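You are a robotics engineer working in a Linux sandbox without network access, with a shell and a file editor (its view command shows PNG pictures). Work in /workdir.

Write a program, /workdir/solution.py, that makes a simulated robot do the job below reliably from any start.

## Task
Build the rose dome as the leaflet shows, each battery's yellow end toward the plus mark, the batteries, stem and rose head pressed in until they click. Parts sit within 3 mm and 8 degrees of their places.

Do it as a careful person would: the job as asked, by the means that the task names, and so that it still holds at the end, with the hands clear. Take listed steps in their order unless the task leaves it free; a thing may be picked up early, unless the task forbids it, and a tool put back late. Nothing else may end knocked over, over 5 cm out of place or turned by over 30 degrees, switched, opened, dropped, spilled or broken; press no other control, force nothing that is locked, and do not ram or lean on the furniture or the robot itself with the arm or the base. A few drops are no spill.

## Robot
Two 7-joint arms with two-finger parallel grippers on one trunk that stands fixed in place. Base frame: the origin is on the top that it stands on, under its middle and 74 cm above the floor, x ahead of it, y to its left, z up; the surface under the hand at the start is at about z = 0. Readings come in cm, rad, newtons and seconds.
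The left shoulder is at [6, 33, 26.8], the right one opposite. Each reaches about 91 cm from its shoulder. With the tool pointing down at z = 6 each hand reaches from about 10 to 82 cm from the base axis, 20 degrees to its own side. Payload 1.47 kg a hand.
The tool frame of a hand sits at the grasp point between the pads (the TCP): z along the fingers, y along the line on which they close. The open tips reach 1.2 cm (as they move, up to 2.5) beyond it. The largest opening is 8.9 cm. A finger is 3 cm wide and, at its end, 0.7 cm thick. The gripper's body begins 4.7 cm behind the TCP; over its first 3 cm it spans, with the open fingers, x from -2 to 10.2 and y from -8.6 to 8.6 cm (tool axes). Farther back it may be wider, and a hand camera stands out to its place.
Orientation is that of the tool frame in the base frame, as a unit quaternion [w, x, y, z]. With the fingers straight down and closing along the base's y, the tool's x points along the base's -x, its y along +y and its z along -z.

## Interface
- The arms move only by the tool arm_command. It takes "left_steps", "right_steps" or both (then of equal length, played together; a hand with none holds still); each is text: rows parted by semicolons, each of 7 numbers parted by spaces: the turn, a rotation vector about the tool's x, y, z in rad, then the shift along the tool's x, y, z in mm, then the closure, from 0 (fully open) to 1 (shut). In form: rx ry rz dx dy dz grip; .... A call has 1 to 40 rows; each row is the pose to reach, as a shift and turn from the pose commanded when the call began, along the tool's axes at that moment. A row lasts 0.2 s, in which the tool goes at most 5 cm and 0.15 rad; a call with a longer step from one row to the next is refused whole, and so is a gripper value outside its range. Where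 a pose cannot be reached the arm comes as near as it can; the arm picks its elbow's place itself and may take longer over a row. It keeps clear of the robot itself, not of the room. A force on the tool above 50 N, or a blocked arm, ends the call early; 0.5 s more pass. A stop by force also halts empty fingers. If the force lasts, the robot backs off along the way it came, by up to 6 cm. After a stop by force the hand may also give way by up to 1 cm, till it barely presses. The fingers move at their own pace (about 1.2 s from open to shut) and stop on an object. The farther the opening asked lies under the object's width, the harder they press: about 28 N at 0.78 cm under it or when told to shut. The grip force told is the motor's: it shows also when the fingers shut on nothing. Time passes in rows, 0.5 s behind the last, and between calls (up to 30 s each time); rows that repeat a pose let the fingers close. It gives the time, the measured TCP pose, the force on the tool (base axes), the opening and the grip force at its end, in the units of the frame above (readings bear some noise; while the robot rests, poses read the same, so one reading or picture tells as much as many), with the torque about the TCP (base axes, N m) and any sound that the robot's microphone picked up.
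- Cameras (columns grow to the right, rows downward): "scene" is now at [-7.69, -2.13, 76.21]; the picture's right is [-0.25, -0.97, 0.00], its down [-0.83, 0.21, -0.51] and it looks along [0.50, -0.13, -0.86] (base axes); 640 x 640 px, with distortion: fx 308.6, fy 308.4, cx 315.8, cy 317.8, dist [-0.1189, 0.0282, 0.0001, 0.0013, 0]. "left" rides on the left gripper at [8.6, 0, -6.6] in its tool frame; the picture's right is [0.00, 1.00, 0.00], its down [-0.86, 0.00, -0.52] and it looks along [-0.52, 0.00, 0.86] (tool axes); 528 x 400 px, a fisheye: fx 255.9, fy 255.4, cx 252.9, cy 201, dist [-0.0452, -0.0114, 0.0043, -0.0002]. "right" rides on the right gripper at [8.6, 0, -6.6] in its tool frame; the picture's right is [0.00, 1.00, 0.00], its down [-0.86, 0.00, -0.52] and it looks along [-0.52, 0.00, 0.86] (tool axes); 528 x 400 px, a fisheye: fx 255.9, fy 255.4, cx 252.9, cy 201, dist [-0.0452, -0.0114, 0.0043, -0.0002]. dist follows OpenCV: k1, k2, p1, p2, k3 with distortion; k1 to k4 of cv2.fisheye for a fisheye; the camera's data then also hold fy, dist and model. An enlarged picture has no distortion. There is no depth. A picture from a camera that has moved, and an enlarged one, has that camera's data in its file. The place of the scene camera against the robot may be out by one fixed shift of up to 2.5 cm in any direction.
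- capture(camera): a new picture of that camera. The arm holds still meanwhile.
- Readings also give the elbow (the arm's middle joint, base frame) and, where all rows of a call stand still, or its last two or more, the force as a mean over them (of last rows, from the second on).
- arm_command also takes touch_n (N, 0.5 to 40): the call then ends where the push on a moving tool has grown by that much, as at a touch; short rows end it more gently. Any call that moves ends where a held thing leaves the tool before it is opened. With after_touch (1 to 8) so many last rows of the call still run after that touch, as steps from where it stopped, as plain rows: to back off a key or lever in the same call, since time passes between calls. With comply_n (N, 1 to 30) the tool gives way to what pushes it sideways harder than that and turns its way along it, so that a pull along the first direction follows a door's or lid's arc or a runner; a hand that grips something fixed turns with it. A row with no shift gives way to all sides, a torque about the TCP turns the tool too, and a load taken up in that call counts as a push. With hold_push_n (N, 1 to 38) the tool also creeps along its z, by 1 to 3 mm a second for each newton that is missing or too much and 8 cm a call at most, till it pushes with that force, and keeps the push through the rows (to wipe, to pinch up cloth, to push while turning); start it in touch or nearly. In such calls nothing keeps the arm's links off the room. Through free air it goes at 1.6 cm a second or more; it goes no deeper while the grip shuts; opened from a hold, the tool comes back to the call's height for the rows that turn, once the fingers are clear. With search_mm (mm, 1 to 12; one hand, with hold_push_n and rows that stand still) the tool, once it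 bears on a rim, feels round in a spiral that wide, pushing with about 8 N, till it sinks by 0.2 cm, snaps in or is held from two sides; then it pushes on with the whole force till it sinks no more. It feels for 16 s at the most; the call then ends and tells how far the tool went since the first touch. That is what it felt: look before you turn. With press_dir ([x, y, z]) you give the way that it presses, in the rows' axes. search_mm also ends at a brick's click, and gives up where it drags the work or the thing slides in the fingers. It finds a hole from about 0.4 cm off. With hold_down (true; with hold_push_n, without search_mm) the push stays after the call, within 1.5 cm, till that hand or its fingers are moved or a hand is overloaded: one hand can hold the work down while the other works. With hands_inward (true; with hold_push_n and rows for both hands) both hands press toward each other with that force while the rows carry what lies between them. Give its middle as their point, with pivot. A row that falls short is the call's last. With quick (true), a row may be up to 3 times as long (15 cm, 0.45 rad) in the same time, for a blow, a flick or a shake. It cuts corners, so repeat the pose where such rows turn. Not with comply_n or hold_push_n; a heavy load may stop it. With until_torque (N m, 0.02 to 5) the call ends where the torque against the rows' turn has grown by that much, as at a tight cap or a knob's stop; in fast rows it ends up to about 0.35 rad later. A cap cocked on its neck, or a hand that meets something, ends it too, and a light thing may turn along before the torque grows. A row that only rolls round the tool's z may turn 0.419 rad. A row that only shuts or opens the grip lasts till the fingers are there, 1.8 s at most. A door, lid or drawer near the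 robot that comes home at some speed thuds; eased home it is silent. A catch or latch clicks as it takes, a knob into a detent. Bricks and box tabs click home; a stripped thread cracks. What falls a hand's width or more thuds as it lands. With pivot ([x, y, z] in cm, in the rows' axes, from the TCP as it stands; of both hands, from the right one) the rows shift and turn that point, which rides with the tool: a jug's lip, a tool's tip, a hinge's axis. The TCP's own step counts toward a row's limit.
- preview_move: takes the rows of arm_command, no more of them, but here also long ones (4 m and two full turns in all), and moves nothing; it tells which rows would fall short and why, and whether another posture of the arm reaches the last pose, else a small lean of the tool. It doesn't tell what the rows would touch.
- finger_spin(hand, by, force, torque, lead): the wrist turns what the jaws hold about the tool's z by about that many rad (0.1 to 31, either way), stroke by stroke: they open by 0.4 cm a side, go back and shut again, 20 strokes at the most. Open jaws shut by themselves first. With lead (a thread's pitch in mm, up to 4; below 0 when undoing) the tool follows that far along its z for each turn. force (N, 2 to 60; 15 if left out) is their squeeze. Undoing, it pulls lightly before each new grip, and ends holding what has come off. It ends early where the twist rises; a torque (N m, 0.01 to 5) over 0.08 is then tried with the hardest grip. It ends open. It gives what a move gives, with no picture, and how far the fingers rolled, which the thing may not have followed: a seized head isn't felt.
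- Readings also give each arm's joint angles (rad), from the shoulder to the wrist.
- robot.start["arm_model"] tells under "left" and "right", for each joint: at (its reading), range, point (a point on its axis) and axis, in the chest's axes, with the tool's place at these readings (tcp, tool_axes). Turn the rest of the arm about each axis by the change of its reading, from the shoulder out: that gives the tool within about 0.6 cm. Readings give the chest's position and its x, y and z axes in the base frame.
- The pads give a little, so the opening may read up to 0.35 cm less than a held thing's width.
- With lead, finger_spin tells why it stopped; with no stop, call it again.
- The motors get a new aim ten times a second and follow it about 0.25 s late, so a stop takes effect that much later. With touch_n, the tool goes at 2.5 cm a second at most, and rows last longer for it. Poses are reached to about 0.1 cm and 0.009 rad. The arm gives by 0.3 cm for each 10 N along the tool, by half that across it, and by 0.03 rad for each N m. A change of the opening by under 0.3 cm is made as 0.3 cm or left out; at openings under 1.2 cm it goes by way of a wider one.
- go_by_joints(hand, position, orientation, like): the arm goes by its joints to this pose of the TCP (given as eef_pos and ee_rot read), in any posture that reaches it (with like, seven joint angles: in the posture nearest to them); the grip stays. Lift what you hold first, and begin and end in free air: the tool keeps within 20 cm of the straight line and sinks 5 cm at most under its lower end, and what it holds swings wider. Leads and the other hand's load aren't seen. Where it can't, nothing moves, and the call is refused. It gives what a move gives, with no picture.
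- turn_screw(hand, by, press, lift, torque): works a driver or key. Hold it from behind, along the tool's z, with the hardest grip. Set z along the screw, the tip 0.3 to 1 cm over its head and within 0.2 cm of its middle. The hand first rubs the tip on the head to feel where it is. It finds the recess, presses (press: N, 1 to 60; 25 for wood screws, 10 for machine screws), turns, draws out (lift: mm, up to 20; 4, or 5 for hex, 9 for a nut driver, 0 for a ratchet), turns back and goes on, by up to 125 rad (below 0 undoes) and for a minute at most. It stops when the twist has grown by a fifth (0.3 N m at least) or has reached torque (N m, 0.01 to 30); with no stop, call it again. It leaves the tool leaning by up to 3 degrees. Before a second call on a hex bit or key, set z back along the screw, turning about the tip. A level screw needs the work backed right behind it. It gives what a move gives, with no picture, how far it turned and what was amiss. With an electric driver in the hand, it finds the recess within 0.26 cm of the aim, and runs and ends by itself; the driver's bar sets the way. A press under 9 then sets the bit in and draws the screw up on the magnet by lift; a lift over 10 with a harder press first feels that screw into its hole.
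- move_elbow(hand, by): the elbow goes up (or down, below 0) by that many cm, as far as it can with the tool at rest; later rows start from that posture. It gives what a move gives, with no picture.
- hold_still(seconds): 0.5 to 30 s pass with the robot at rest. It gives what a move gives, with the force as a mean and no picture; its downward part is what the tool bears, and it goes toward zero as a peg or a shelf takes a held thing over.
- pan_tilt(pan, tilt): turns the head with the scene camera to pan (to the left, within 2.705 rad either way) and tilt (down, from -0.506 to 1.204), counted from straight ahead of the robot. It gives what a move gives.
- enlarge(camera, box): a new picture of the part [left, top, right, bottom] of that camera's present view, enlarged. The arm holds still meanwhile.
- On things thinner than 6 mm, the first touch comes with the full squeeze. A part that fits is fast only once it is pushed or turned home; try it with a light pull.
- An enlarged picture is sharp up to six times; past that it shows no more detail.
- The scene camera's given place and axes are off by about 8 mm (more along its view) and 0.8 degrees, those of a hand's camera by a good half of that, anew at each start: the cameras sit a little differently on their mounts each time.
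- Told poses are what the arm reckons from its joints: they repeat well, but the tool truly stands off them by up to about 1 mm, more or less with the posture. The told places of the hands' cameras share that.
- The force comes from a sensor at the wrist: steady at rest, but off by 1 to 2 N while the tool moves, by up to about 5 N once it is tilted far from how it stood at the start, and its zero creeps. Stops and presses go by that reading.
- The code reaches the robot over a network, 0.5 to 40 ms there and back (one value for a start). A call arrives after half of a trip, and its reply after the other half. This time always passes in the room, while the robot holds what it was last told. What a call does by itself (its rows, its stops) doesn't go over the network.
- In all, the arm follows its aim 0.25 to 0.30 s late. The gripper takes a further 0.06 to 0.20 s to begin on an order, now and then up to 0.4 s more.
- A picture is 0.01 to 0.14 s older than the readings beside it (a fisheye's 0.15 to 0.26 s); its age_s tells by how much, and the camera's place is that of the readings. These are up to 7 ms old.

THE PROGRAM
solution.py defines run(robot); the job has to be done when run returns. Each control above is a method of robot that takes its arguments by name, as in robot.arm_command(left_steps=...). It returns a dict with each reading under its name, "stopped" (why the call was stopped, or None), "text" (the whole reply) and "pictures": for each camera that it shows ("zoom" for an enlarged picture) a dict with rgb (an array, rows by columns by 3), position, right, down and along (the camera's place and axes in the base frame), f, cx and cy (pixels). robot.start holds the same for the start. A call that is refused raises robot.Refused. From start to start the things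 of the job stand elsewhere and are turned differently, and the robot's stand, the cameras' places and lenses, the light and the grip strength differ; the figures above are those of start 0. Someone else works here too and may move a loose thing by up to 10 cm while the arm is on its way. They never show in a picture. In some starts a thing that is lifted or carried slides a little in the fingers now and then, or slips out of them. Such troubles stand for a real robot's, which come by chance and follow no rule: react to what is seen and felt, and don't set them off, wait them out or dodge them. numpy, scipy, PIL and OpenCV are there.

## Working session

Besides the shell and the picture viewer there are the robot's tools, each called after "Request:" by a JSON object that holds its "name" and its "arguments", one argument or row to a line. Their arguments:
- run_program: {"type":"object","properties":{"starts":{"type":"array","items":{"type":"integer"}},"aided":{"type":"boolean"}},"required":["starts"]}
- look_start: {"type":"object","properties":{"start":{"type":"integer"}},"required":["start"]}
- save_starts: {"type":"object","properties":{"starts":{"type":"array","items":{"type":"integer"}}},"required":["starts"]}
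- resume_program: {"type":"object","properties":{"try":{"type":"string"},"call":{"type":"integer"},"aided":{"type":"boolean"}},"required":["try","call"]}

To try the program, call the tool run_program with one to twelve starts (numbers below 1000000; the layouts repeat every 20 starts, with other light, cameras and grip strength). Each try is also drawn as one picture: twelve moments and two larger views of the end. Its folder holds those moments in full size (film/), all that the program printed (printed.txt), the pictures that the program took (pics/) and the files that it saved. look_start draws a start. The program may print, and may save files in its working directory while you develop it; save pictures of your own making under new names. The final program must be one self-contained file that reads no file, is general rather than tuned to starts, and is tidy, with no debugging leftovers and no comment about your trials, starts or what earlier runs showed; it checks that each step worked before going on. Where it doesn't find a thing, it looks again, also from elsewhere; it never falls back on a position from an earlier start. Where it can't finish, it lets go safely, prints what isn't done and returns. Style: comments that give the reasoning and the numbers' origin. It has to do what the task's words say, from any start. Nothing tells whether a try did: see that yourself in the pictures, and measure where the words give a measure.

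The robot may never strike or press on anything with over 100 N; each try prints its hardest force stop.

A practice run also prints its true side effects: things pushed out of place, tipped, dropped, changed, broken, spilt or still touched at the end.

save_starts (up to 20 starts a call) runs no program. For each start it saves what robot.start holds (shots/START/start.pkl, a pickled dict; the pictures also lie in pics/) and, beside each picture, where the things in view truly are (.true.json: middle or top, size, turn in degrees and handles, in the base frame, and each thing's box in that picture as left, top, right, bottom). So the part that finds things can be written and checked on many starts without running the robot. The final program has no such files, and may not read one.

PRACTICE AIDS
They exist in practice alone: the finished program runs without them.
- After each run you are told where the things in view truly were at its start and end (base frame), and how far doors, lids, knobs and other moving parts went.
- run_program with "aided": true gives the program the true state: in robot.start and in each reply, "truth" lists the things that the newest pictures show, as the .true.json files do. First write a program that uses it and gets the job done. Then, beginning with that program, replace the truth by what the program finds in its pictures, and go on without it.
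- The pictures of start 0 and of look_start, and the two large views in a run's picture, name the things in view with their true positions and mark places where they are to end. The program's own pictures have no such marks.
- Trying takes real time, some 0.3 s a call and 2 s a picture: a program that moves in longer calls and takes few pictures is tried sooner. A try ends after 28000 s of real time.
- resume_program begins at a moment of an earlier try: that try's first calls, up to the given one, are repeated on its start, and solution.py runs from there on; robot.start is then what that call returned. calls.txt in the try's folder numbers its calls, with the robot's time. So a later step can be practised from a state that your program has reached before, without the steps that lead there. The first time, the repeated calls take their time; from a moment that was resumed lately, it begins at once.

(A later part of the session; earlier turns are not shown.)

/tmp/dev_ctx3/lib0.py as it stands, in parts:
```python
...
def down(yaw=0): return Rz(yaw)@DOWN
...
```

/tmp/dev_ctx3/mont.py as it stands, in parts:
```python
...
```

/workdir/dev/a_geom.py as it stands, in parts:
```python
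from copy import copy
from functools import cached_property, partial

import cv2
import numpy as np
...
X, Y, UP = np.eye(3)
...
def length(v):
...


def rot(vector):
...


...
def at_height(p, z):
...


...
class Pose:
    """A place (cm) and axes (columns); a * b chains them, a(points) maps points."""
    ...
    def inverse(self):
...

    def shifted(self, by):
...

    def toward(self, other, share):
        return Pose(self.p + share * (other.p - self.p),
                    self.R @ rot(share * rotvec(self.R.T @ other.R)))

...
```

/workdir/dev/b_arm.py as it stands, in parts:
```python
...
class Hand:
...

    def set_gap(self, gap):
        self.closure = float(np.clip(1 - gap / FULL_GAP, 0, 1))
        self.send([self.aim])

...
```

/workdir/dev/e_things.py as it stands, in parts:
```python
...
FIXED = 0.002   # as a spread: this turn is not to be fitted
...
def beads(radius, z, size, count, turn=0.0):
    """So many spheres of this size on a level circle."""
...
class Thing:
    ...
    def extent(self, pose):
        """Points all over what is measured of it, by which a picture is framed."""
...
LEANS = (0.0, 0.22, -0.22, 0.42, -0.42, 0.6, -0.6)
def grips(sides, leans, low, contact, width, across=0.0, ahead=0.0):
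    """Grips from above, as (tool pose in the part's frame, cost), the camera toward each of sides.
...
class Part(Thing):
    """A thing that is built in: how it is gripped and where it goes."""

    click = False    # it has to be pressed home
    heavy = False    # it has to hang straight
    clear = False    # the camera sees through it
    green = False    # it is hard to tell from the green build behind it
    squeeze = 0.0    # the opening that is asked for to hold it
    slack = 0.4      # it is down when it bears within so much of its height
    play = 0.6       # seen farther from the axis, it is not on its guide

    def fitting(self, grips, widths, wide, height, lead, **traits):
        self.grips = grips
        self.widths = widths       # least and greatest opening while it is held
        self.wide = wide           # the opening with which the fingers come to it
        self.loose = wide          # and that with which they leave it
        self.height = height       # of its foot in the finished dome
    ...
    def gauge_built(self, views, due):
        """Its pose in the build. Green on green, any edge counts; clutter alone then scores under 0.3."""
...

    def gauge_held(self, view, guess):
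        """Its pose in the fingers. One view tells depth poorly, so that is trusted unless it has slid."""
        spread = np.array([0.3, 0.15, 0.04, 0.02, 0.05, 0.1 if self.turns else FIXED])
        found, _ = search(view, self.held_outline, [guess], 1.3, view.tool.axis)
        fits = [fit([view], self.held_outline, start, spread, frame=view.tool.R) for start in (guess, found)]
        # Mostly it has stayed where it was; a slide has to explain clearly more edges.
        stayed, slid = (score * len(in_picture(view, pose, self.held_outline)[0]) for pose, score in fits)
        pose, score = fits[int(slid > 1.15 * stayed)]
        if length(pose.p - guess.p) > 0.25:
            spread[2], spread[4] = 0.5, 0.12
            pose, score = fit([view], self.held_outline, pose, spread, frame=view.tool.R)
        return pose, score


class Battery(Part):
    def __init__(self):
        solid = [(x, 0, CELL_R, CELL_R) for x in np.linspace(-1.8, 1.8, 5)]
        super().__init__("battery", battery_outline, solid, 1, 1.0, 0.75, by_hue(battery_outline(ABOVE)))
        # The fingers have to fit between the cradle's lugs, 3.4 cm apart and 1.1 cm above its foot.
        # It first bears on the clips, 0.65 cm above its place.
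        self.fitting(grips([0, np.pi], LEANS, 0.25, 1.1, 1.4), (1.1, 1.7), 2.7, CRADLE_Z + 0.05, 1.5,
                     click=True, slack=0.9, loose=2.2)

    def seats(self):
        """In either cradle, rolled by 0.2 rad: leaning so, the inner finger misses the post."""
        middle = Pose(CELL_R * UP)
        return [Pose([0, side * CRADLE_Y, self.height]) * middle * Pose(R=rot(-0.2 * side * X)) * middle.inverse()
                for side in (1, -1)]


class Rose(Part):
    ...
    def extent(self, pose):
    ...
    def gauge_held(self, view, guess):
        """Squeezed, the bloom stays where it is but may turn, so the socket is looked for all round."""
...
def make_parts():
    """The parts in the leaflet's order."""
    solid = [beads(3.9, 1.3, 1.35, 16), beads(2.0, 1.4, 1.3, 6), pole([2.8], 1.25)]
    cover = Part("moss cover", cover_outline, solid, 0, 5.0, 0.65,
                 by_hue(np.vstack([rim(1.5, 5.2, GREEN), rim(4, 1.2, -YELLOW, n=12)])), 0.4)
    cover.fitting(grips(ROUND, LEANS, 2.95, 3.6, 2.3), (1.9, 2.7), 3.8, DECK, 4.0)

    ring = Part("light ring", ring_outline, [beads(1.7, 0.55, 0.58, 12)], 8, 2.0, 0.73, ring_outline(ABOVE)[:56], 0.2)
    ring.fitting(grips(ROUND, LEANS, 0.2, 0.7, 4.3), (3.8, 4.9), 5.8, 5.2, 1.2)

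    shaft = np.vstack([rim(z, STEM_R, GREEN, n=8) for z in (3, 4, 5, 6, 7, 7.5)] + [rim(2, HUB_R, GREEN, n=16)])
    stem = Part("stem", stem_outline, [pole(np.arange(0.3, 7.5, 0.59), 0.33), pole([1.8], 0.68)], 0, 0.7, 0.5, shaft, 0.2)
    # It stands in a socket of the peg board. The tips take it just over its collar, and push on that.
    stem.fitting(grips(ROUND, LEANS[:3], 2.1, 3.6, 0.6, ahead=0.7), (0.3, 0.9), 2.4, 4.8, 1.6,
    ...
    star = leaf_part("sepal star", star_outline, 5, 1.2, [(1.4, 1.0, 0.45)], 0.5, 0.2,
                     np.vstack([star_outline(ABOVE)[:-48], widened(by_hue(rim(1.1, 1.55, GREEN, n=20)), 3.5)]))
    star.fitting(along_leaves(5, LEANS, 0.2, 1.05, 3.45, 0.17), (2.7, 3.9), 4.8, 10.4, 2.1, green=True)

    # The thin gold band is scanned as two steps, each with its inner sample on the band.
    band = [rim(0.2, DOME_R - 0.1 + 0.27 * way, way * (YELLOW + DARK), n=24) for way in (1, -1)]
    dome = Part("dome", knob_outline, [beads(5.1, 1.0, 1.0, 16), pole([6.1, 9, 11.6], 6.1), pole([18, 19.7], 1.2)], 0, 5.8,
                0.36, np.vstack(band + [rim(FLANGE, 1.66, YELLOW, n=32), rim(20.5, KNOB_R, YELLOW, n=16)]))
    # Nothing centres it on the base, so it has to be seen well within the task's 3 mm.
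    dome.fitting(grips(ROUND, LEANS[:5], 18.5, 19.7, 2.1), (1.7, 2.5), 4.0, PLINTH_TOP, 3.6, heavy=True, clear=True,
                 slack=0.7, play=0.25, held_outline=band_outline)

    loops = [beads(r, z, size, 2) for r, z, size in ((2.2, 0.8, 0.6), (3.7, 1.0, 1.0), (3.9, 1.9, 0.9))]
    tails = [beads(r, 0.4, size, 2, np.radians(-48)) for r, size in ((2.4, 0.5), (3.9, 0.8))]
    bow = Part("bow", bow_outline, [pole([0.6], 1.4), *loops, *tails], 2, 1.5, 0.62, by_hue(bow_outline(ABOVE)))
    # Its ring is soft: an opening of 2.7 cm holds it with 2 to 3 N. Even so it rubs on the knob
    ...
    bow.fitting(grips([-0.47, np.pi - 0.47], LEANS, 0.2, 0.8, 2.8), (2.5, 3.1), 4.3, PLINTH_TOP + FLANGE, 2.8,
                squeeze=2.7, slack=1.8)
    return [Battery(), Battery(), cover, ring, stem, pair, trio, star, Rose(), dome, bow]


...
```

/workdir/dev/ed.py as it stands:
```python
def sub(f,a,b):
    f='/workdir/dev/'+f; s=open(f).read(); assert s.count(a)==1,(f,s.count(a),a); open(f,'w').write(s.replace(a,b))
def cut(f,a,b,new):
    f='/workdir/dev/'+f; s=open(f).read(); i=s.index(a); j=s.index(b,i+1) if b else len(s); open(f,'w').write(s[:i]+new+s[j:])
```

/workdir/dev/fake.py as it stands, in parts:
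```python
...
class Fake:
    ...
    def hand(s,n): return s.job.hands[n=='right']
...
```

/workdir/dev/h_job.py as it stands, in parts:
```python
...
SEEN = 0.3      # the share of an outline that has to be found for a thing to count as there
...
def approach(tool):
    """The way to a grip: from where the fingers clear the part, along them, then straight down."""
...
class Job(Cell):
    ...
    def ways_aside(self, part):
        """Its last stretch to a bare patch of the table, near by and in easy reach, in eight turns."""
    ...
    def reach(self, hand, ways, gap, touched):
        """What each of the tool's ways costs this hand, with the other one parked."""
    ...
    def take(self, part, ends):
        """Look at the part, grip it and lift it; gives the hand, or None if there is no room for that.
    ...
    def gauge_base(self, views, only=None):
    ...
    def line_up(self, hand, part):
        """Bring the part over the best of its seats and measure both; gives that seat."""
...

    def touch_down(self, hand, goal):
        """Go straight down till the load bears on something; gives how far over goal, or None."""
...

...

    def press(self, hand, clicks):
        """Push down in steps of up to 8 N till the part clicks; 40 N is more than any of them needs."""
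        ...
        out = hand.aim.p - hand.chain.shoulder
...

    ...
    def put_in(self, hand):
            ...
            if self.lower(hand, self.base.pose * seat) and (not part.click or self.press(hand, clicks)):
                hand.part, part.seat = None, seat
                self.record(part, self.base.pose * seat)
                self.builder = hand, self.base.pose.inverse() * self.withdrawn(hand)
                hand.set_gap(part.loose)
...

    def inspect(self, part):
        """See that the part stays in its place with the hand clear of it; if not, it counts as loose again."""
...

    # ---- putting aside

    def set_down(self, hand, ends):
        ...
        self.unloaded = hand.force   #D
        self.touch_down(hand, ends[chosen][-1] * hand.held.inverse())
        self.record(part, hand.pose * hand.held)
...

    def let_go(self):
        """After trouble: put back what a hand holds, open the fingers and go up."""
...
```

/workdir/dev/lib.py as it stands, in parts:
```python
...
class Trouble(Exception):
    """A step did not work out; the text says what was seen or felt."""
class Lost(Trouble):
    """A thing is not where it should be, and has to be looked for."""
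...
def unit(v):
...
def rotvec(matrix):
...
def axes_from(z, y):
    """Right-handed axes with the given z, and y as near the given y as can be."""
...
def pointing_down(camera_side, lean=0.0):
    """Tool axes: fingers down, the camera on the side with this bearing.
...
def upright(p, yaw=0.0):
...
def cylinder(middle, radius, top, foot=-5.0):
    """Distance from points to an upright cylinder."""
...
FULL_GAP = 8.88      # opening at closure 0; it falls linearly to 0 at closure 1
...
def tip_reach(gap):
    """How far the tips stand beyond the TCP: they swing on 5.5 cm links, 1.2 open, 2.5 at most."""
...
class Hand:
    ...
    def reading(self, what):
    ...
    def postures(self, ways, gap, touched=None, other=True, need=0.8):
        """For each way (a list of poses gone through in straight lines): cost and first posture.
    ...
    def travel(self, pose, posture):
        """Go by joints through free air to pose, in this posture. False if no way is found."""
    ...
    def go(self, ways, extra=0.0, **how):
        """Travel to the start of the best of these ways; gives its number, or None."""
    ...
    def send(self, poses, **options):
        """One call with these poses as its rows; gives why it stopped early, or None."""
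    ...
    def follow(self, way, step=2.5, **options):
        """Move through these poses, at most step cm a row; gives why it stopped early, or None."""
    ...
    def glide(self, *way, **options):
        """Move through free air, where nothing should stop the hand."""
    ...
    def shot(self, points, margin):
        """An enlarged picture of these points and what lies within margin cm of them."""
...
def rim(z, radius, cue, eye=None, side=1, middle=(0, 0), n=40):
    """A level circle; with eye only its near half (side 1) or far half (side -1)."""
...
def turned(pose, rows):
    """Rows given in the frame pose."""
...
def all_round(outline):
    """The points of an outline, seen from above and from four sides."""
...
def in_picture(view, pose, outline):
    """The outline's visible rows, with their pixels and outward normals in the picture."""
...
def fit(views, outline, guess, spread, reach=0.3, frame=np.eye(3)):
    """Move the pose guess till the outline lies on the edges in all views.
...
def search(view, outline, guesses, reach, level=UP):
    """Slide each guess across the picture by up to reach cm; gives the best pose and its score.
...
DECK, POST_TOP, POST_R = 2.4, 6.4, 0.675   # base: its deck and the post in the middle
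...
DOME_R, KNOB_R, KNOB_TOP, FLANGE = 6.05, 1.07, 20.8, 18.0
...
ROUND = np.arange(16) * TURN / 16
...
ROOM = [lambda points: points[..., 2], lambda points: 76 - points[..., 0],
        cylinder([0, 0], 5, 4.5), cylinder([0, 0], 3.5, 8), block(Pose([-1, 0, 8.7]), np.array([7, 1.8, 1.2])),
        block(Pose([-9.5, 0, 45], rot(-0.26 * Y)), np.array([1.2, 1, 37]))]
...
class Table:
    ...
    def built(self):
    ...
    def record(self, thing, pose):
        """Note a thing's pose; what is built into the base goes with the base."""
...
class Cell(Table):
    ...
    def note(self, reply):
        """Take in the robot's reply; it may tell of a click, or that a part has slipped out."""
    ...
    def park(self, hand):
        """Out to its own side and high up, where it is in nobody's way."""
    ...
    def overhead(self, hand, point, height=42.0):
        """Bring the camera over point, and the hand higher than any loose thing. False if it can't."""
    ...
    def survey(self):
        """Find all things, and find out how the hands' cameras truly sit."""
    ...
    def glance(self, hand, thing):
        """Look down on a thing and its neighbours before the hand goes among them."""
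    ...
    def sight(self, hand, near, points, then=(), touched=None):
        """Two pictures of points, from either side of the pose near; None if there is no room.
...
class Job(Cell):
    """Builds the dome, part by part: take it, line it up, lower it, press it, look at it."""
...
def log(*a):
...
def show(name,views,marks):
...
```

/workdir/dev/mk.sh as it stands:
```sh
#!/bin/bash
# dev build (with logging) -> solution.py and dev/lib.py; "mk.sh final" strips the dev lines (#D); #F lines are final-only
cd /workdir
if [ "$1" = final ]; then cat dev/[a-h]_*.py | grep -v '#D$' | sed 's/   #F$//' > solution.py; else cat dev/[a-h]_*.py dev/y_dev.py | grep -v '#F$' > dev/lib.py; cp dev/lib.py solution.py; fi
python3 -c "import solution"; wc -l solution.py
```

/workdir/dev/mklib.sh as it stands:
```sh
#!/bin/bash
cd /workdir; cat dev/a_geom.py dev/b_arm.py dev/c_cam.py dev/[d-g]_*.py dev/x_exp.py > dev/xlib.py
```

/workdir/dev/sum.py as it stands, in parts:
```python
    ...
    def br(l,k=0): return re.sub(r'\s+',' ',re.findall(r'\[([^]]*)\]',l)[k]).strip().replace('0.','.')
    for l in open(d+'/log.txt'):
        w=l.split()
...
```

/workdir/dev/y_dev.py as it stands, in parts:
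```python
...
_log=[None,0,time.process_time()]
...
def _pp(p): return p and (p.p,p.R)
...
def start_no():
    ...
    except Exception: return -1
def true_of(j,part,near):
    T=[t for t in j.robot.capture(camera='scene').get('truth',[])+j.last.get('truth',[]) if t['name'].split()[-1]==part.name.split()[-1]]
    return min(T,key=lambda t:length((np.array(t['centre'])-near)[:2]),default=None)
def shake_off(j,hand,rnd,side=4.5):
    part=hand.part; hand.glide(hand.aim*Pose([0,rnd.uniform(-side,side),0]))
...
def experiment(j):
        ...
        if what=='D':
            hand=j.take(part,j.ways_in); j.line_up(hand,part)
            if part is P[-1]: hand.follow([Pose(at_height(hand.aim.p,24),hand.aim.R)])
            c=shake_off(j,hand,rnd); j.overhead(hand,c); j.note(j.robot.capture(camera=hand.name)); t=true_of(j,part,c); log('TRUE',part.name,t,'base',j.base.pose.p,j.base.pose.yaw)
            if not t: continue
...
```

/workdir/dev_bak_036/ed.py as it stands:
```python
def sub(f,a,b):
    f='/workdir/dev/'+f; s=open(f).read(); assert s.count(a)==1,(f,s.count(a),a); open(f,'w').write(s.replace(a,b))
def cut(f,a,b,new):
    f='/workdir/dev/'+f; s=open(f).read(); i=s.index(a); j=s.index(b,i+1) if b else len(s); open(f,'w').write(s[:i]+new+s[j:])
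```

```bash
cd /workdir; python3 - <<'E'
import sys; sys.path.insert(0,'dev')
from ed import *
cut('e_things.py','''    def gauge_held(self, view, guess):
        """Its pose in the fingers.''','''

class Battery''','''    def gauge_held(self, view, guess):
        """Its pose in the fingers. One view tells depth and tilt poorly, so these are trusted unless it has slid."""
        outline, frame = self.held_outline, view.tool.R

        def explained(found):
            return found[1] * len(in_picture(view, found[0], outline)[0])
        tight = np.array([0.3, 0.15, 0.04, 0.02, 0.05, 0.1 if self.turns else FIXED])
        stayed = fit([view], outline, guess, tight, frame=frame)
        pinch = guess(guess.inverse()(view.tool(1.5 * UP)) * UP)
        turns = product(np.linspace(-0.2, 0.2, 5), (-0.15, 0, 0.15), (-0.12, 0, 0.12) if self.turns else (0,))
        starts = sorted((search(view, outline, [guess.turned(frame @ turn, pinch)], 1.3, view.tool.axis)
                         for turn in turns), key=lambda found: -found[1])
        loose = np.maximum(tight, [0, 0, 0.15, 0.08, 0.08, 0])
        slid = max((fit([view], outline, start, loose, frame=frame) for start, _ in starts[:5]), key=explained)
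        # The looser fit always finds a few more edges; a slide has to explain clearly more.
        pose, score = slid if explained(slid) > 1.15 * explained(stayed) else stayed
        if length(pose.p - guess.p) > 0.25:
            return fit([view], outline, pose, np.maximum(tight, [0, 0, 0.5, 0, 0.12, 0]), frame=frame)
        return pose, score
''')
sub('a_geom.py','from functools import cached_property, partial\n','from functools import cached_property, partial\nfrom itertools import product\n')
sub('a_geom.py','''    def toward(self, other, share):''','''    def turned(self, by, about):
        """Turned by this rotation vector about a point."""
        return Pose(about, rot(by)) * self.shifted(-about)

    def toward(self, other, share):''')
cut('h_job.py','''    def touch_down(self, hand, goal):''','''    def press(self''','''    def sink(self, hand, goal, till=-0.8, force=3, step=0.4):
        """Go straight down, at most till so far over goal; True if the load bears on something first."""
        if hand.aim.p[2] < goal.p[2] + till:
            return False
        stopped = hand.follow([Pose(at_height(hand.aim.p, goal.p[2] + till), goal.R)], step=step, touch_n=force)
        if stopped: log("lowered", hand.pose.p - goal.p, "F", hand.force - self.unloaded, "M", hand.reading("moment"), hand.gap, force)   #D
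        return bool(stopped)

    def lower(self, hand, pose):
        """Lower the part to pose, feeling for the way in where it lands on a rim. True when it is down."""
        part = hand.part
        goal, clicks = pose * hand.held.inverse(), self.clicks
        hand.glide(Pose(at_height(goal.p, hand.aim.p[2]), goal.R))
        self.unloaded = hand.force
        if self.sink(hand, goal, part.lead + 0.4):
            return False
        # A stop takes 0.25 s, so the rim is passed slowly. A graze there gives way to a firmer push.
        if all(self.sink(hand, goal, part.lead - 0.5, force, 0.15) for force in part.pushes[:2]):
            if part.pushes[1] == part.pushes[0]:
                return False
            if self.clicks == clicks:
                hand.send([hand.aim] * 3, hold_push_n=5, search_mm=3,
                          press_dir=[round(float(v), 3) for v in -hand.aim.R[2]])
                log("SEARCH", hand.pose.p - goal.p, self.last["text"][:0], self.last["stopped"])   #D
        for force in part.pushes:
            if self.clicks > clicks:
                break
            if not self.sink(hand, goal, force=force, step=0.3):
                break   # nothing bears it where its seat should
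            if hand.pose.p[2] - goal.p[2] < part.slack:
                return True
            # It rubs on its guide: give way to the side by what the arm yields, 0.015 cm a newton.
            hand.send([hand.aim.shifted(0.02 * (hand.force - self.unloaded) * [1, 1, 0])])
        return self.clicks > clicks

''')
sub('h_job.py','''        self.touch_down(hand, ends[chosen][-1] * hand.held.inverse())''','''        self.sink(hand, ends[chosen][-1] * hand.held.inverse())''')
sub('h_job.py','''                hand.part, part.seat = None, seat
                self.record(part, self.base.pose * seat)
''','''                if not part.heavy:   # the base is light: it has gone along with whatever steered the part
                    along = hand.pose(hand.held.p) - self.base.pose(seat.p)
                    self.record(self.base, self.base.pose.shifted(along * [1, 1, 0]))
                hand.part, part.seat = None, seat
                self.record(part, self.base.pose * seat)
''')
sub('e_things.py','''    slack = 0.4 ''','''    pushes = 3, 6, 9  # the forces with which it is helped along its guide
    slack = 0.4 ''')
sub('e_things.py','(1.9, 2.7), 3.8, DECK, 4.0)','(1.9, 2.7), 3.8, DECK, 1.75)')
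sub('e_things.py','slack=0.7, play=0.25,','pushes=(3, 3, 3), slack=0.7, play=0.25,')
sub('e_things.py','squeeze=2.7, slack=1.8)','squeeze=2.7, pushes=(3, 3, 3), slack=1.8)')
E
grep -n "pushes" dev/e_things.py
```

```text
178:    pushes = 3, 6, 9  # the forces with which it is helped along its guide
356:                 pushes=(3, 3, 3), slack=0.7, play=0.25, held_outline=band_outline)
364:                squeeze=2.7, pushes=(3, 3, 3), slack=1.8)
```

```bash
cd /workdir; grep -H -E "^SLIP" runs/0[23]*/log.txt | sed 's/stopped.*//' | cut -c1-120; ls -d runs/03[0-46]* | wc -l; grep -c "=====" runs/03[2346]*/log.txt | tr '\n' ' ' | sed 's/runs\///g; s/\/log.txt//g'
```

```text
runs/033_start46/log.txt:SLIP leaf trio [25.09 -6.43 14.49] 3.28 1.2 
runs/033_start49/log.txt:SLIP leaf pair [25.6  20.95 14.73] 0.0 22.7 
runs/034_start76/log.txt:SLIP dome [ 42.76 -35.8    6.07] 0.0 16.1 
runs/036_start85/log.txt:SLIP battery [40.81  4.4   5.76] 0.0 21.3 
runs/036_start85/log.txt:SLIP rose head [32.96  4.69 10.57] 0.76 1.5 
39
032_start12:5 032_start13:12 032_start3:15 032_start5:13 032_start7:12 032_start8:11 033_start40:17 033_start41:14 033_start42:11 033_start44:9 033_start46:11 033_start49:10 033_start50:9 033_start52:13 034_start63:14 034_start65:16 034_start67:14 034_start68:14 034_start71:14 034_start73:14 034_start76:14 034_start79:6 036_start1001:4 036_start1103:6 036_start1107:6 036_start1113:6 036_start1208:11 036_start1216:7 036_start1305:8 036_start1311:8 036_start1409:2 036_start1417:1 036_start83:11 036_start85:15 
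```

```bash
cd /workdir; python3 - <<'E'
import sys; sys.path.insert(0,'dev')
from ed import *
cut('h_job.py','''    def inspect(self, part):''','''    # ---- putting aside''','''    def view_built(self, part):
        """The pose in which a part is seen in the build, with the hand clear of it."""
        hand, above = self.builder
        points = self.base.pose(all_round(plinth_outline)) if part is self.dome else part.extent(part.pose)
        sights = (self.sight(hand, self.base.pose * Pose(R=rot(turn * UP)) * above, points)
                  for turn in (0, 0.8, -0.8, 1.6, -1.6, np.pi))
        views = next(filter(None, sights), None)
        if not views:
            raise Trouble(f"there is no room to look at the {part.name} in its place")
        if part is self.dome:   # both edges in the same pictures: the camera's errors cancel
            self.gauge_base(views, plinth_outline)
        pose, score = part.gauge_built(views, part.pose)
        show(f"inspect_{part.name}", views, [(pose, part.outline)])   #D
        log("inspect", pose.p - part.pose.p, "turn %.1f score %.2f" % (np.degrees(length(rotvec(pose.R @ part.pose.R.T))), score))   #D
        return pose if score >= SEEN else None

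    def inspect(self, part):
        """See that the part stays in its place; if not, it counts as loose again."""
        pose = self.view_built(part)
        if pose is None:
            part.seat = None
            raise Lost(part)
        off, turn = pose.p - part.pose.p, length(rotvec(pose.R @ part.pose.R.T))
        if length(off[:2]) > part.play or abs(off[2]) > part.play or turn > np.radians(6.5):
            part.seat, part.pose = None, pose
            raise Trouble(f"it sits {length(off):.1f} cm and {np.degrees(turn):.0f} degrees off its place")
        if self.dome.seat:
            self.centre_dome(pose if part is self.dome else self.view_built(self.dome))
        if part is not self.parts[-1]:
            self.glance(self.builder[0], self.base)

    def centre_dome(self, pose):
        """Nothing guides the dome, and the bow may drag it; it has to be seen well within the task's 3 mm."""
        for allowed in (0.16, 0.19, 0.22, 0.25):
            if pose is None:
                raise Trouble("the dome's foot is not to be seen on the base")
            if length((pose.p - self.dome.pose.p)[:2]) < allowed:
                return
            self.shift_dome(pose, (self.dome.pose.p - pose.p) * [1, 1, 0])
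            pose = self.view_built(self.dome)
        raise Trouble("the dome does not stay in the middle of the base")

    def shift_dome(self, pose, by):
        """Lift the dome a little by the top of its knob, across the bow's loops, and shift it."""
        hand, dome = self.builder[0], self.dome
        pose = upright(pose.p, self.base.pose.yaw)
        options = grips([0, np.pi], LEANS[:5], FLANGE + 1.55, KNOB_TOP - 0.6, 2.1)
        ways = [approach(pose * grip)[::2] for grip, _ in options]
        k = np.argmin(self.reach(hand, ways, dome.wide, self.built()) + [cost for _, cost in options])
        hand.set_gap(dome.wide)
        views = self.sight(hand, ways[k][0], dome.extent(pose), ways[k], self.built())
        if not views:
            raise Trouble("there is no room to take the dome by its knob")
        # The knob is measured itself, so that closing on it does not move the dome.
        knob, score = fit(views, knob_outline, pose, [0.1, 0.1, 0.03, FIXED, FIXED, FIXED])
        show("knob", views, [(knob, knob_outline)])   #D
        hover, over, tool = approach((knob if score >= SEEN else pose) * options[k][0])
        hand.glide(hover)
        if not hand.follow([over, tool], step=0.5, touch_n=5):
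            hand.set_gap(0)
            goal = Pose(hand.pose.p + by, tool.R)
            log("SHIFT", by, knob.p - pose.p, round(score, 2), hand.gap, hand.pose.p - tool.p)   #D
            hand.glide(tool.shifted(0.4 * UP), step=0.2)
            self.sink(hand, hand.align(goal, 0.4), step=0.15)
            hand.set_gap(dome.wide)
        hand.glide(over, hover, step=1.5)

''')
sub('e_things.py','''    # Nothing centres it on the base, so it has to be seen well within the task's 3 mm.
''','')
sub('e_things.py','slack=0.7, play=0.25,','slack=0.7, play=0.9,')
sub('b_arm.py','''    def set_gap(self, gap):''','''    def align(self, goal, over):
        """Come down to so far over goal. The arm lands up to 1 mm aside; gives the aim that makes up for it."""
        aim = goal
        for _ in range(3):
            self.glide(aim.shifted(over * UP), step=0.4, touch_n=3)
            miss = (goal.p - self.pose(self.held.p if self.part else np.zeros(3)) + goal.R @ (self.held.p if self.part else np.zeros(3))) * [1, 1, 0]
            log("  miss", miss)   #D
            if length(miss) < 0.03:
                break
            aim = aim.shifted(miss)
        return aim

    def set_gap(self, gap):''')
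E
```

```text
(no output)
```

```bash
cd /workdir; python3 - <<'E'
import sys; sys.path.insert(0,'dev')
from ed import *
cut('b_arm.py','''    def align(self, goal, over):''','''    def set_gap(self, gap):''','''    def align(self, point, target):
        """Bring a point of the tool frame right over target: left to itself, the arm lands up to 1 mm aside."""
        for _ in range(3):
            miss = (target - self.pose(point)) * [1, 1, 0]
            log("  miss", miss)   #D
            if length(miss) < 0.035:
                break
            self.glide(self.aim.shifted(miss))

''')
sub('h_job.py','''            goal = Pose(hand.pose.p + by, tool.R)
''','''            foot = hand.pose.inverse()(pose.p)
''')
sub('h_job.py','''            self.sink(hand, hand.align(goal, 0.4), step=0.15)
''','''            hand.align(foot, pose.p + by)
            self.sink(hand, tool, step=0.15)
''')
sub('h_job.py','''            return False
        # A stop takes''','''            return False
        hand.align(hand.held.p, pose.p)
        # A stop takes''')
sub('h_job.py','''        for force in part.pushes:
            if self.clicks''','''        log("  miss2", (pose.p - hand.pose(hand.held.p)) * [1, 1, 0])   #D
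        for force in part.pushes:
            if self.clicks''')
sub('y_dev.py','j.note(j.robot.capture(camera=hand.name)); t=true_of(j,part,c)','t=true_of(j,part,c,hand)')
sub('y_dev.py','''def true_of(j,part,near):
    T=[t for t in j.robot.capture(camera='scene').get('truth',[])+j.last.get('truth',[]) if''','''def true_of(j,part,near,hand):
    T=[t for t in j.robot.capture(camera='scene').get('truth',[])+j.robot.capture(camera=hand.name).get('truth',[]) if''')
sub('y_dev.py','hand=j.take(part,j.ways_in); j.line_up(hand,part)','''hand=j.take(part,j.ways_in)
            if hand is None: continue
            j.line_up(hand,part)''')
E
dev/mk.sh; cat dev/mkx.sh; grep -n "dome" dev/h_job.py | head -40
```

```text
2254 solution.py
#!/bin/bash
# usage: mkx.sh <<EOF (experiment body)
cd /workdir; cat dev/a_geom.py dev/b_arm.py dev/c_cam.py $(ls dev/d_*.py 2>/dev/null) dev/x_exp.py > dev/xlib.py; cat dev/xlib.py - > solution.py; python3 -c "import solution"
13:    """Builds the dome, part by part: take it, line it up, lower it, press it, look at it."""
206:        if self.dome.seat:
207:            return (moved(self.dome.seat, knob_outline),) * 2
330:        points = self.base.pose(all_round(plinth_outline)) if part is self.dome else part.extent(part.pose)
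336:        if part is self.dome:   # both edges in the same pictures: the camera's errors cancel
353:        if self.dome.seat:
354:            self.centre_dome(pose if part is self.dome else self.view_built(self.dome))
358:    def centre_dome(self, pose):
359:        """Nothing guides the dome, and the bow may drag it; it has to be seen well within the task's 3 mm."""
362:                raise Trouble("the dome's foot is not to be seen on the base")
363:            if length((pose.p - self.dome.pose.p)[:2]) < allowed:
365:            self.shift_dome(pose, (self.dome.pose.p - pose.p) * [1, 1, 0])
366:            pose = self.view_built(self.dome)
367:        raise Trouble("the dome does not stay in the middle of the base")
369:    def shift_dome(self, pose, by):
370:        """Lift the dome a little by the top of its knob, across the bow's loops, and shift it."""
371:        hand, dome = self.builder[0], self.dome
375:        k = np.argmin(self.reach(hand, ways, dome.wide, self.built()) + [cost for _, cost in options])
376:        hand.set_gap(dome.wide)
377:        views = self.sight(hand, ways[k][0], dome.extent(pose), ways[k], self.built())
379:            raise Trouble("there is no room to take the dome by its knob")
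380:        # The knob is measured itself, so that closing on it does not move the dome.
392:            hand.set_gap(dome.wide)
442:    print(f"Not built in: {', '.join(undone)}." if undone else "The rose dome is built.")
```

```bash
cd /workdir; cat dev/lib.py > solution.py; cat >> solution.py <<'E'

def run(robot):
    j=Job(robot); A,B=j.hands
    j.park(B)
    A.set_gap(1.3); B.set_gap(4.8)
    for name,P,d in (('side',np.array([35,0,42.]),-Y),):
        ways=[[Pose(P-d*(tip_reach(1.3)+.05),axes_from(d,rot(t*d)@X))] for t in ROUND]
        k=A.go(ways); log('A',k,A.q,A.pose.R); RA=A.aim.R
        ends=[Pose(P+d*(tip_reach(4.8)+.05),axes_from(-d,s*RA[:,0])) for s in (1,-1)]
        ways=[[e.shifted(9*d),e] for e in ends]
        costs,post=B.postures(ways,4.8,other=False); log(costs)
        k=np.argmin(costs); log('B',B.travel(ways[k][0],post[k]),B.q)
        for back in (6,4,3,2,1,0,-.5,-1):
            s=B.follow([ends[k].shifted(back*d)],step=.5,touch_n=4); log(back,s,B.pose.p-ends[k].p,B.force,[l for l in j.last['text'].split('\n') if not l.startswith(('left_','right_','chest','head'))])
            if s: break
        j.robot.capture(camera='right'); j.robot.capture(camera='left'); j.robot.capture(camera='scene')
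        B.follow([ends[k]]); B.set_gap(1.3); log(B.gap,j.last['stopped'],B.force); A.set_gap(3); log(A.gap,j.last['stopped'])
        log(A.follow([A.aim.shifted(-8*d)]))
E
```

```text
(no output)
```

Request:
{"name": "run_program", "arguments": {
  "starts": [3],
  "aided": true
}}

```text
start 3: the program ran to its end; ended at 30 s after 23 calls; force stops 0; side effects: none; picture: runs/037_start3/film.png
truly, at the start (base frame, cm): marble dome base middle [42.8, 1.6, 3.2], turned 41.0 degrees; moss cover middle [11.3, -12.4, 2.0], turned 71.0 degrees; light ring middle [64.5, 31.7, 0.6], turned 3.0 degrees; large leaf pair middle [9.4, 13.4, 0.9], turned 48.0 degrees; small leaf trio middle [33.8, 56.5, 0.9], turned 41.0 degrees; sepal star middle [45.1, 18.6, 0.6], turned -162.0 degrees; clear dome middle [45.4, -23.5, 10.4], turned 5.0 degrees; satin bow middle [30.3, -19.8, 1.4], turned 59.0 degrees; battery middle [22.0, -8.4, 0.7], turned 127.0 degrees; battery middle [28.2, -7.0, 0.7], turned 64.0 degrees; rose stem middle [47.8, 44.0, 5.1], turned -90.0 degrees; silk rose head middle [31.9, 17.7, 2.2], turned 167.0 degrees; battery rest middle [26.5, 21.2, 0.6], turned -95.0 degrees; leaflet middle [68.2, -4.4, 13.3], turned -90.0 degrees; peg board middle [43.8, 35.5, 1.4], turned -90.0 degrees
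truly, at the end (base frame, cm): marble dome base middle [42.8, 1.6, 3.2], turned 41.0 degrees; moss cover middle [11.3, -12.4, 2.0], turned 71.0 degrees; light ring middle [64.5, 31.7, 0.6], turned 3.0 degrees; large leaf pair middle [9.4, 13.4, 0.9], turned 48.0 degrees; small leaf trio middle [33.8, 56.5, 0.9], turned 41.0 degrees; sepal star middle [45.1, 18.6, 0.6], turned -162.0 degrees; clear dome middle [45.4, -23.5, 10.4], turned 5.0 degrees; satin bow middle [30.3, -19.8, 1.4], turned 59.0 degrees; battery middle [22.0, -8.4, 0.7], turned 127.0 degrees; battery middle [28.2, -7.0, 0.7], turned 64.0 degrees; rose stem middle [47.8, 44.0, 5.1], turned -90.0 degrees; silk rose head middle [31.9, 17.7, 2.2], turned 167.0 degrees; battery rest middle [26.5, 21.2, 0.6], turned -95.0 degrees
```

```bash
cd /workdir; cut -c1-330 runs/037_start3/log.txt; ls runs/037_start3/pics; python3 dev/mont.py /tmp/m.png 1500 500 $(ls runs/037_start3/pics/*.png | tail -3)
```

```text
A 7 [ 0.29 -0.55 -0.03  2.6   1.68  1.33 -1.67] [[ 0.38 -0.92 -0.01]
 [-0.    0.01 -1.  ]
 [ 0.92  0.38 -0.  ]]
[ inf 1.02]
B True [ 0.22 -0.6  -0.27  2.62  1.43  1.51 -0.07]
6 None [ 0.01 -5.95 -0.04] [-2.5 -0.1 -2. ] ['clock: 18.0', "right joints allow a turn about the tool's z of: [3.142, -2.967]"]
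4 None [ 0.02 -4.    0.03] [-2.3  0.  -2.1] ['clock: 19.4', "right joints allow a turn about the tool's z of: [3.142, -2.967]"]
3 None [-0.04 -2.98 -0.01] [-2.3  0.1 -2.3] ['clock: 20.3', "right joints allow a turn about the tool's z of: [3.142, -2.967]"]
2 None [ 0.01 -2.    0.01] [-2.5  0.3 -2.7] ['clock: 21.3', "right joints allow a turn about the tool's z of: [3.142, -2.967]"]
1 None [-0.03 -1.02  0.02] [-2.3 -0.2 -2.2] ['clock: 22.2', "right joints allow a turn about the tool's z of: [3.142, -2.967]"]
0 None [-0.01  0.02 -0.03] [-2.2  0.  -2.1] ['clock: 23.2', "right joints allow a turn about the tool's z of: [3.142, -2.967]"]
-0.5 None [0.   0.51 0.04] [-2.6  0.1 -1.9] ['clock: 23.9', "right joints allow a turn about the tool's z of: [3.142, -2.967]"]
-1 None [ 0.02  1.02 -0.02] [-2.3  0.  -2. ] ['clock: 24.7', "right joints allow a turn about the tool's z of: [3.142, -2.967]"]
1.24 None [-2.4 -2.6 -2.3]
3.0 None
None
000_left.json
000_left.png
000_right.json
000_right.png
000_scene.json
000_scene.png
021_right.json
021_right.png
022_left.json
022_left.png
023_scene.json
023_scene.png
```

View /tmp/m.png

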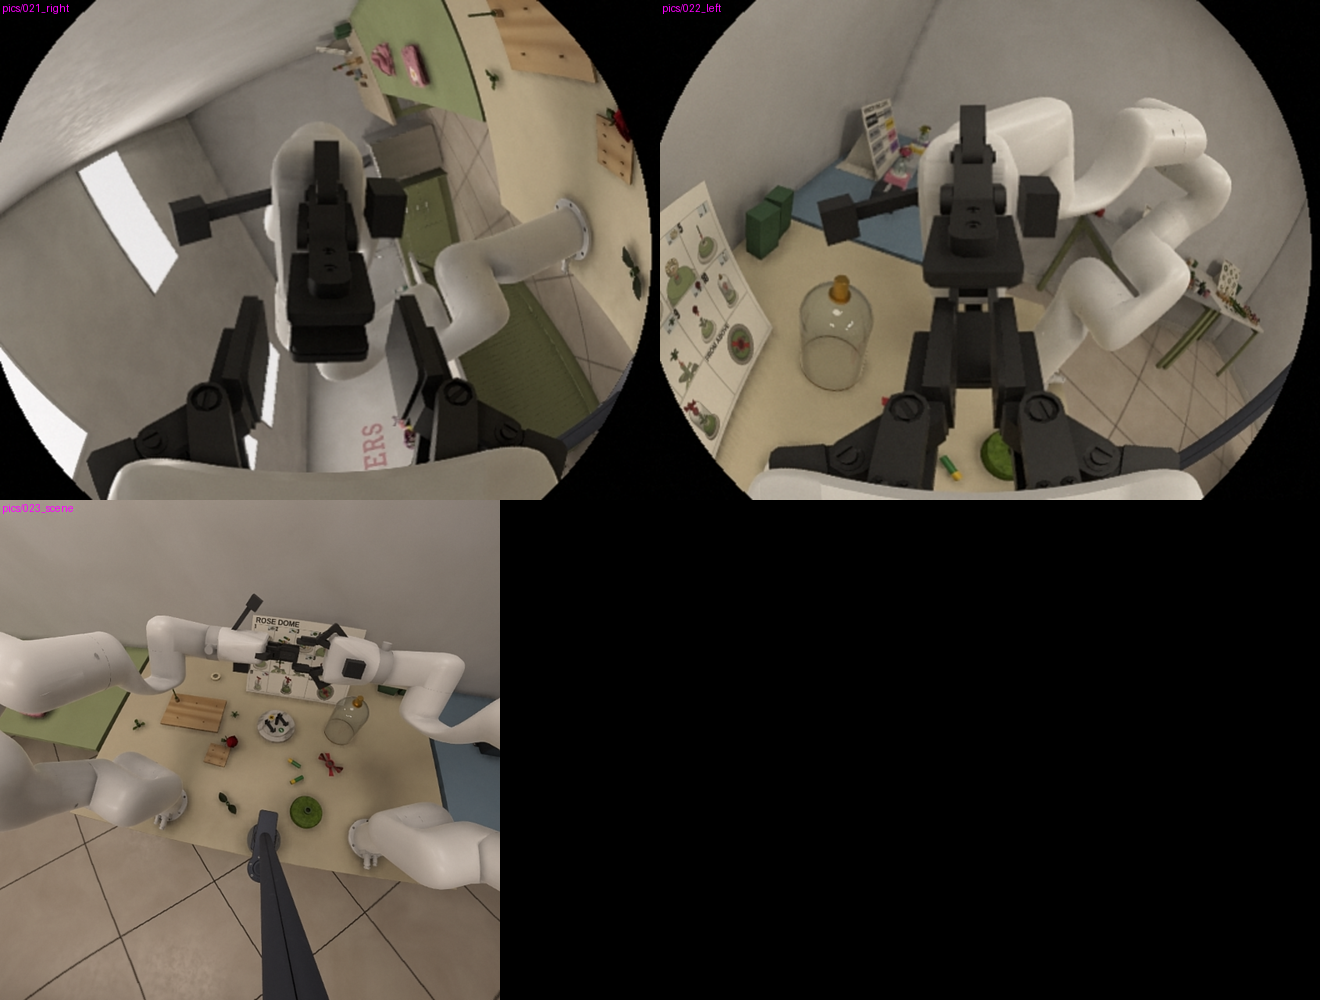

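```bash
cd /workdir
python3 - <<'E'
import sys; sys.path.insert(0,'dev')
from ed import *
cut('y_dev.py','def shake_off',None,'''def shake_off(j,hand,rnd,side=4.5,tilt=.6):
    part=hand.part; hand.glide(hand.aim*Pose([0,rnd.uniform(-side,side),0]))
    c=hand.aim(hand.held.p); w=unit(rnd.normal(size=3)*[1,1,0])*rnd.uniform(.3,1)*tilt*(not part.heavy)
    ends=[hand.aim.turned(rot(a*UP)@w,c).shifted(.7*UP) for a in ROUND]
    cost=hand.postures([[hand.aim,hand.aim.toward(e,.5),e] for e in ends],hand.gap)[0]
    if np.isfinite(cost.min()): hand.go([[ends[rnd.choice(np.flatnonzero(np.isfinite(cost)))]]])
    hand.part=None; part.last_place=c
    hand.closure=float(np.clip(1-(hand.gap+1.5)/FULL_GAP,0,1)); v=rnd.normal(size=3)*[.35,.35,0]
    hand.send([hand.aim.shifted(v*k) for k in range(1,5)]); log('DROPPED',part.name,c,w); return c
def experiment(j):
    n=start_no(); log('start',n,os.getcwd())
    if not 1000<=n<2000: return False
    rnd=np.random.default_rng(n); j.survey(); P=j.parts
    for k in (3,5,6,7,10,4,8,2)[:8 if n%2 else 6]:
      part=P[k]
      try:
        log('=====',part.name,j.last['clock'])
        hand=j.take(part,j.ways_aside)
        if hand is None: continue
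        hand.go([[w[0].shifted(rnd.uniform(4,12)*UP)*hand.held.inverse()] for w in j.ways_aside(part)])
        c=shake_off(j,hand,rnd,1,1.3); j.overhead(hand,c); t=true_of(j,part,c,hand); log('TRUE',part.name,t)
        if not t: continue
        vs=[hand.shot(at_height(c,0),31)]; c=np.array(t['centre']); j.overhead(hand,c); vs+=[hand.shot(at_height(c,0),22)]; hand.set_gap(7)
        for sd in (0,2.0,4.0):
            for d in (0,.5,-.5):
                v=j.sight(hand,Pose(at_height(c,9),pointing_down(sd+d)),c+beads(4,0,0,8)[:,:3])
                if v: vs+=v; break
        show('drop_'+part.name,vs,[]); pickle.dump((t,[_pp(x.pose) for x in j.things]),open(f't{_log[1]:03d}.pkl','wb')); j.overhead(hand,c)
        part.pose=Pose(c,rot(np.radians(t['yaw'])*UP)@rot(np.radians(t['tilt'])*Y)).shifted(0*UP); part.pose=Pose(c-part.pose.R@(part.top/2*UP),part.pose.R); part.seat=None; j.things.remove(part); ROOM.append(cylinder(c,4,3))
      except Exception as e: log('TROUBLE',repr(e)); j.let_go()
    return True
''')
sub('h_job.py','''        for allowed in (0.16, 0.19, 0.22, 0.25):
''','''        for allowed in (0.16, 0.19, 0.22, 0.25):
            if allowed < 0.17 and start_no() % 2: allowed = 0   #D
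''')
E
dev/mk.sh
```

```text
2255 solution.py
```

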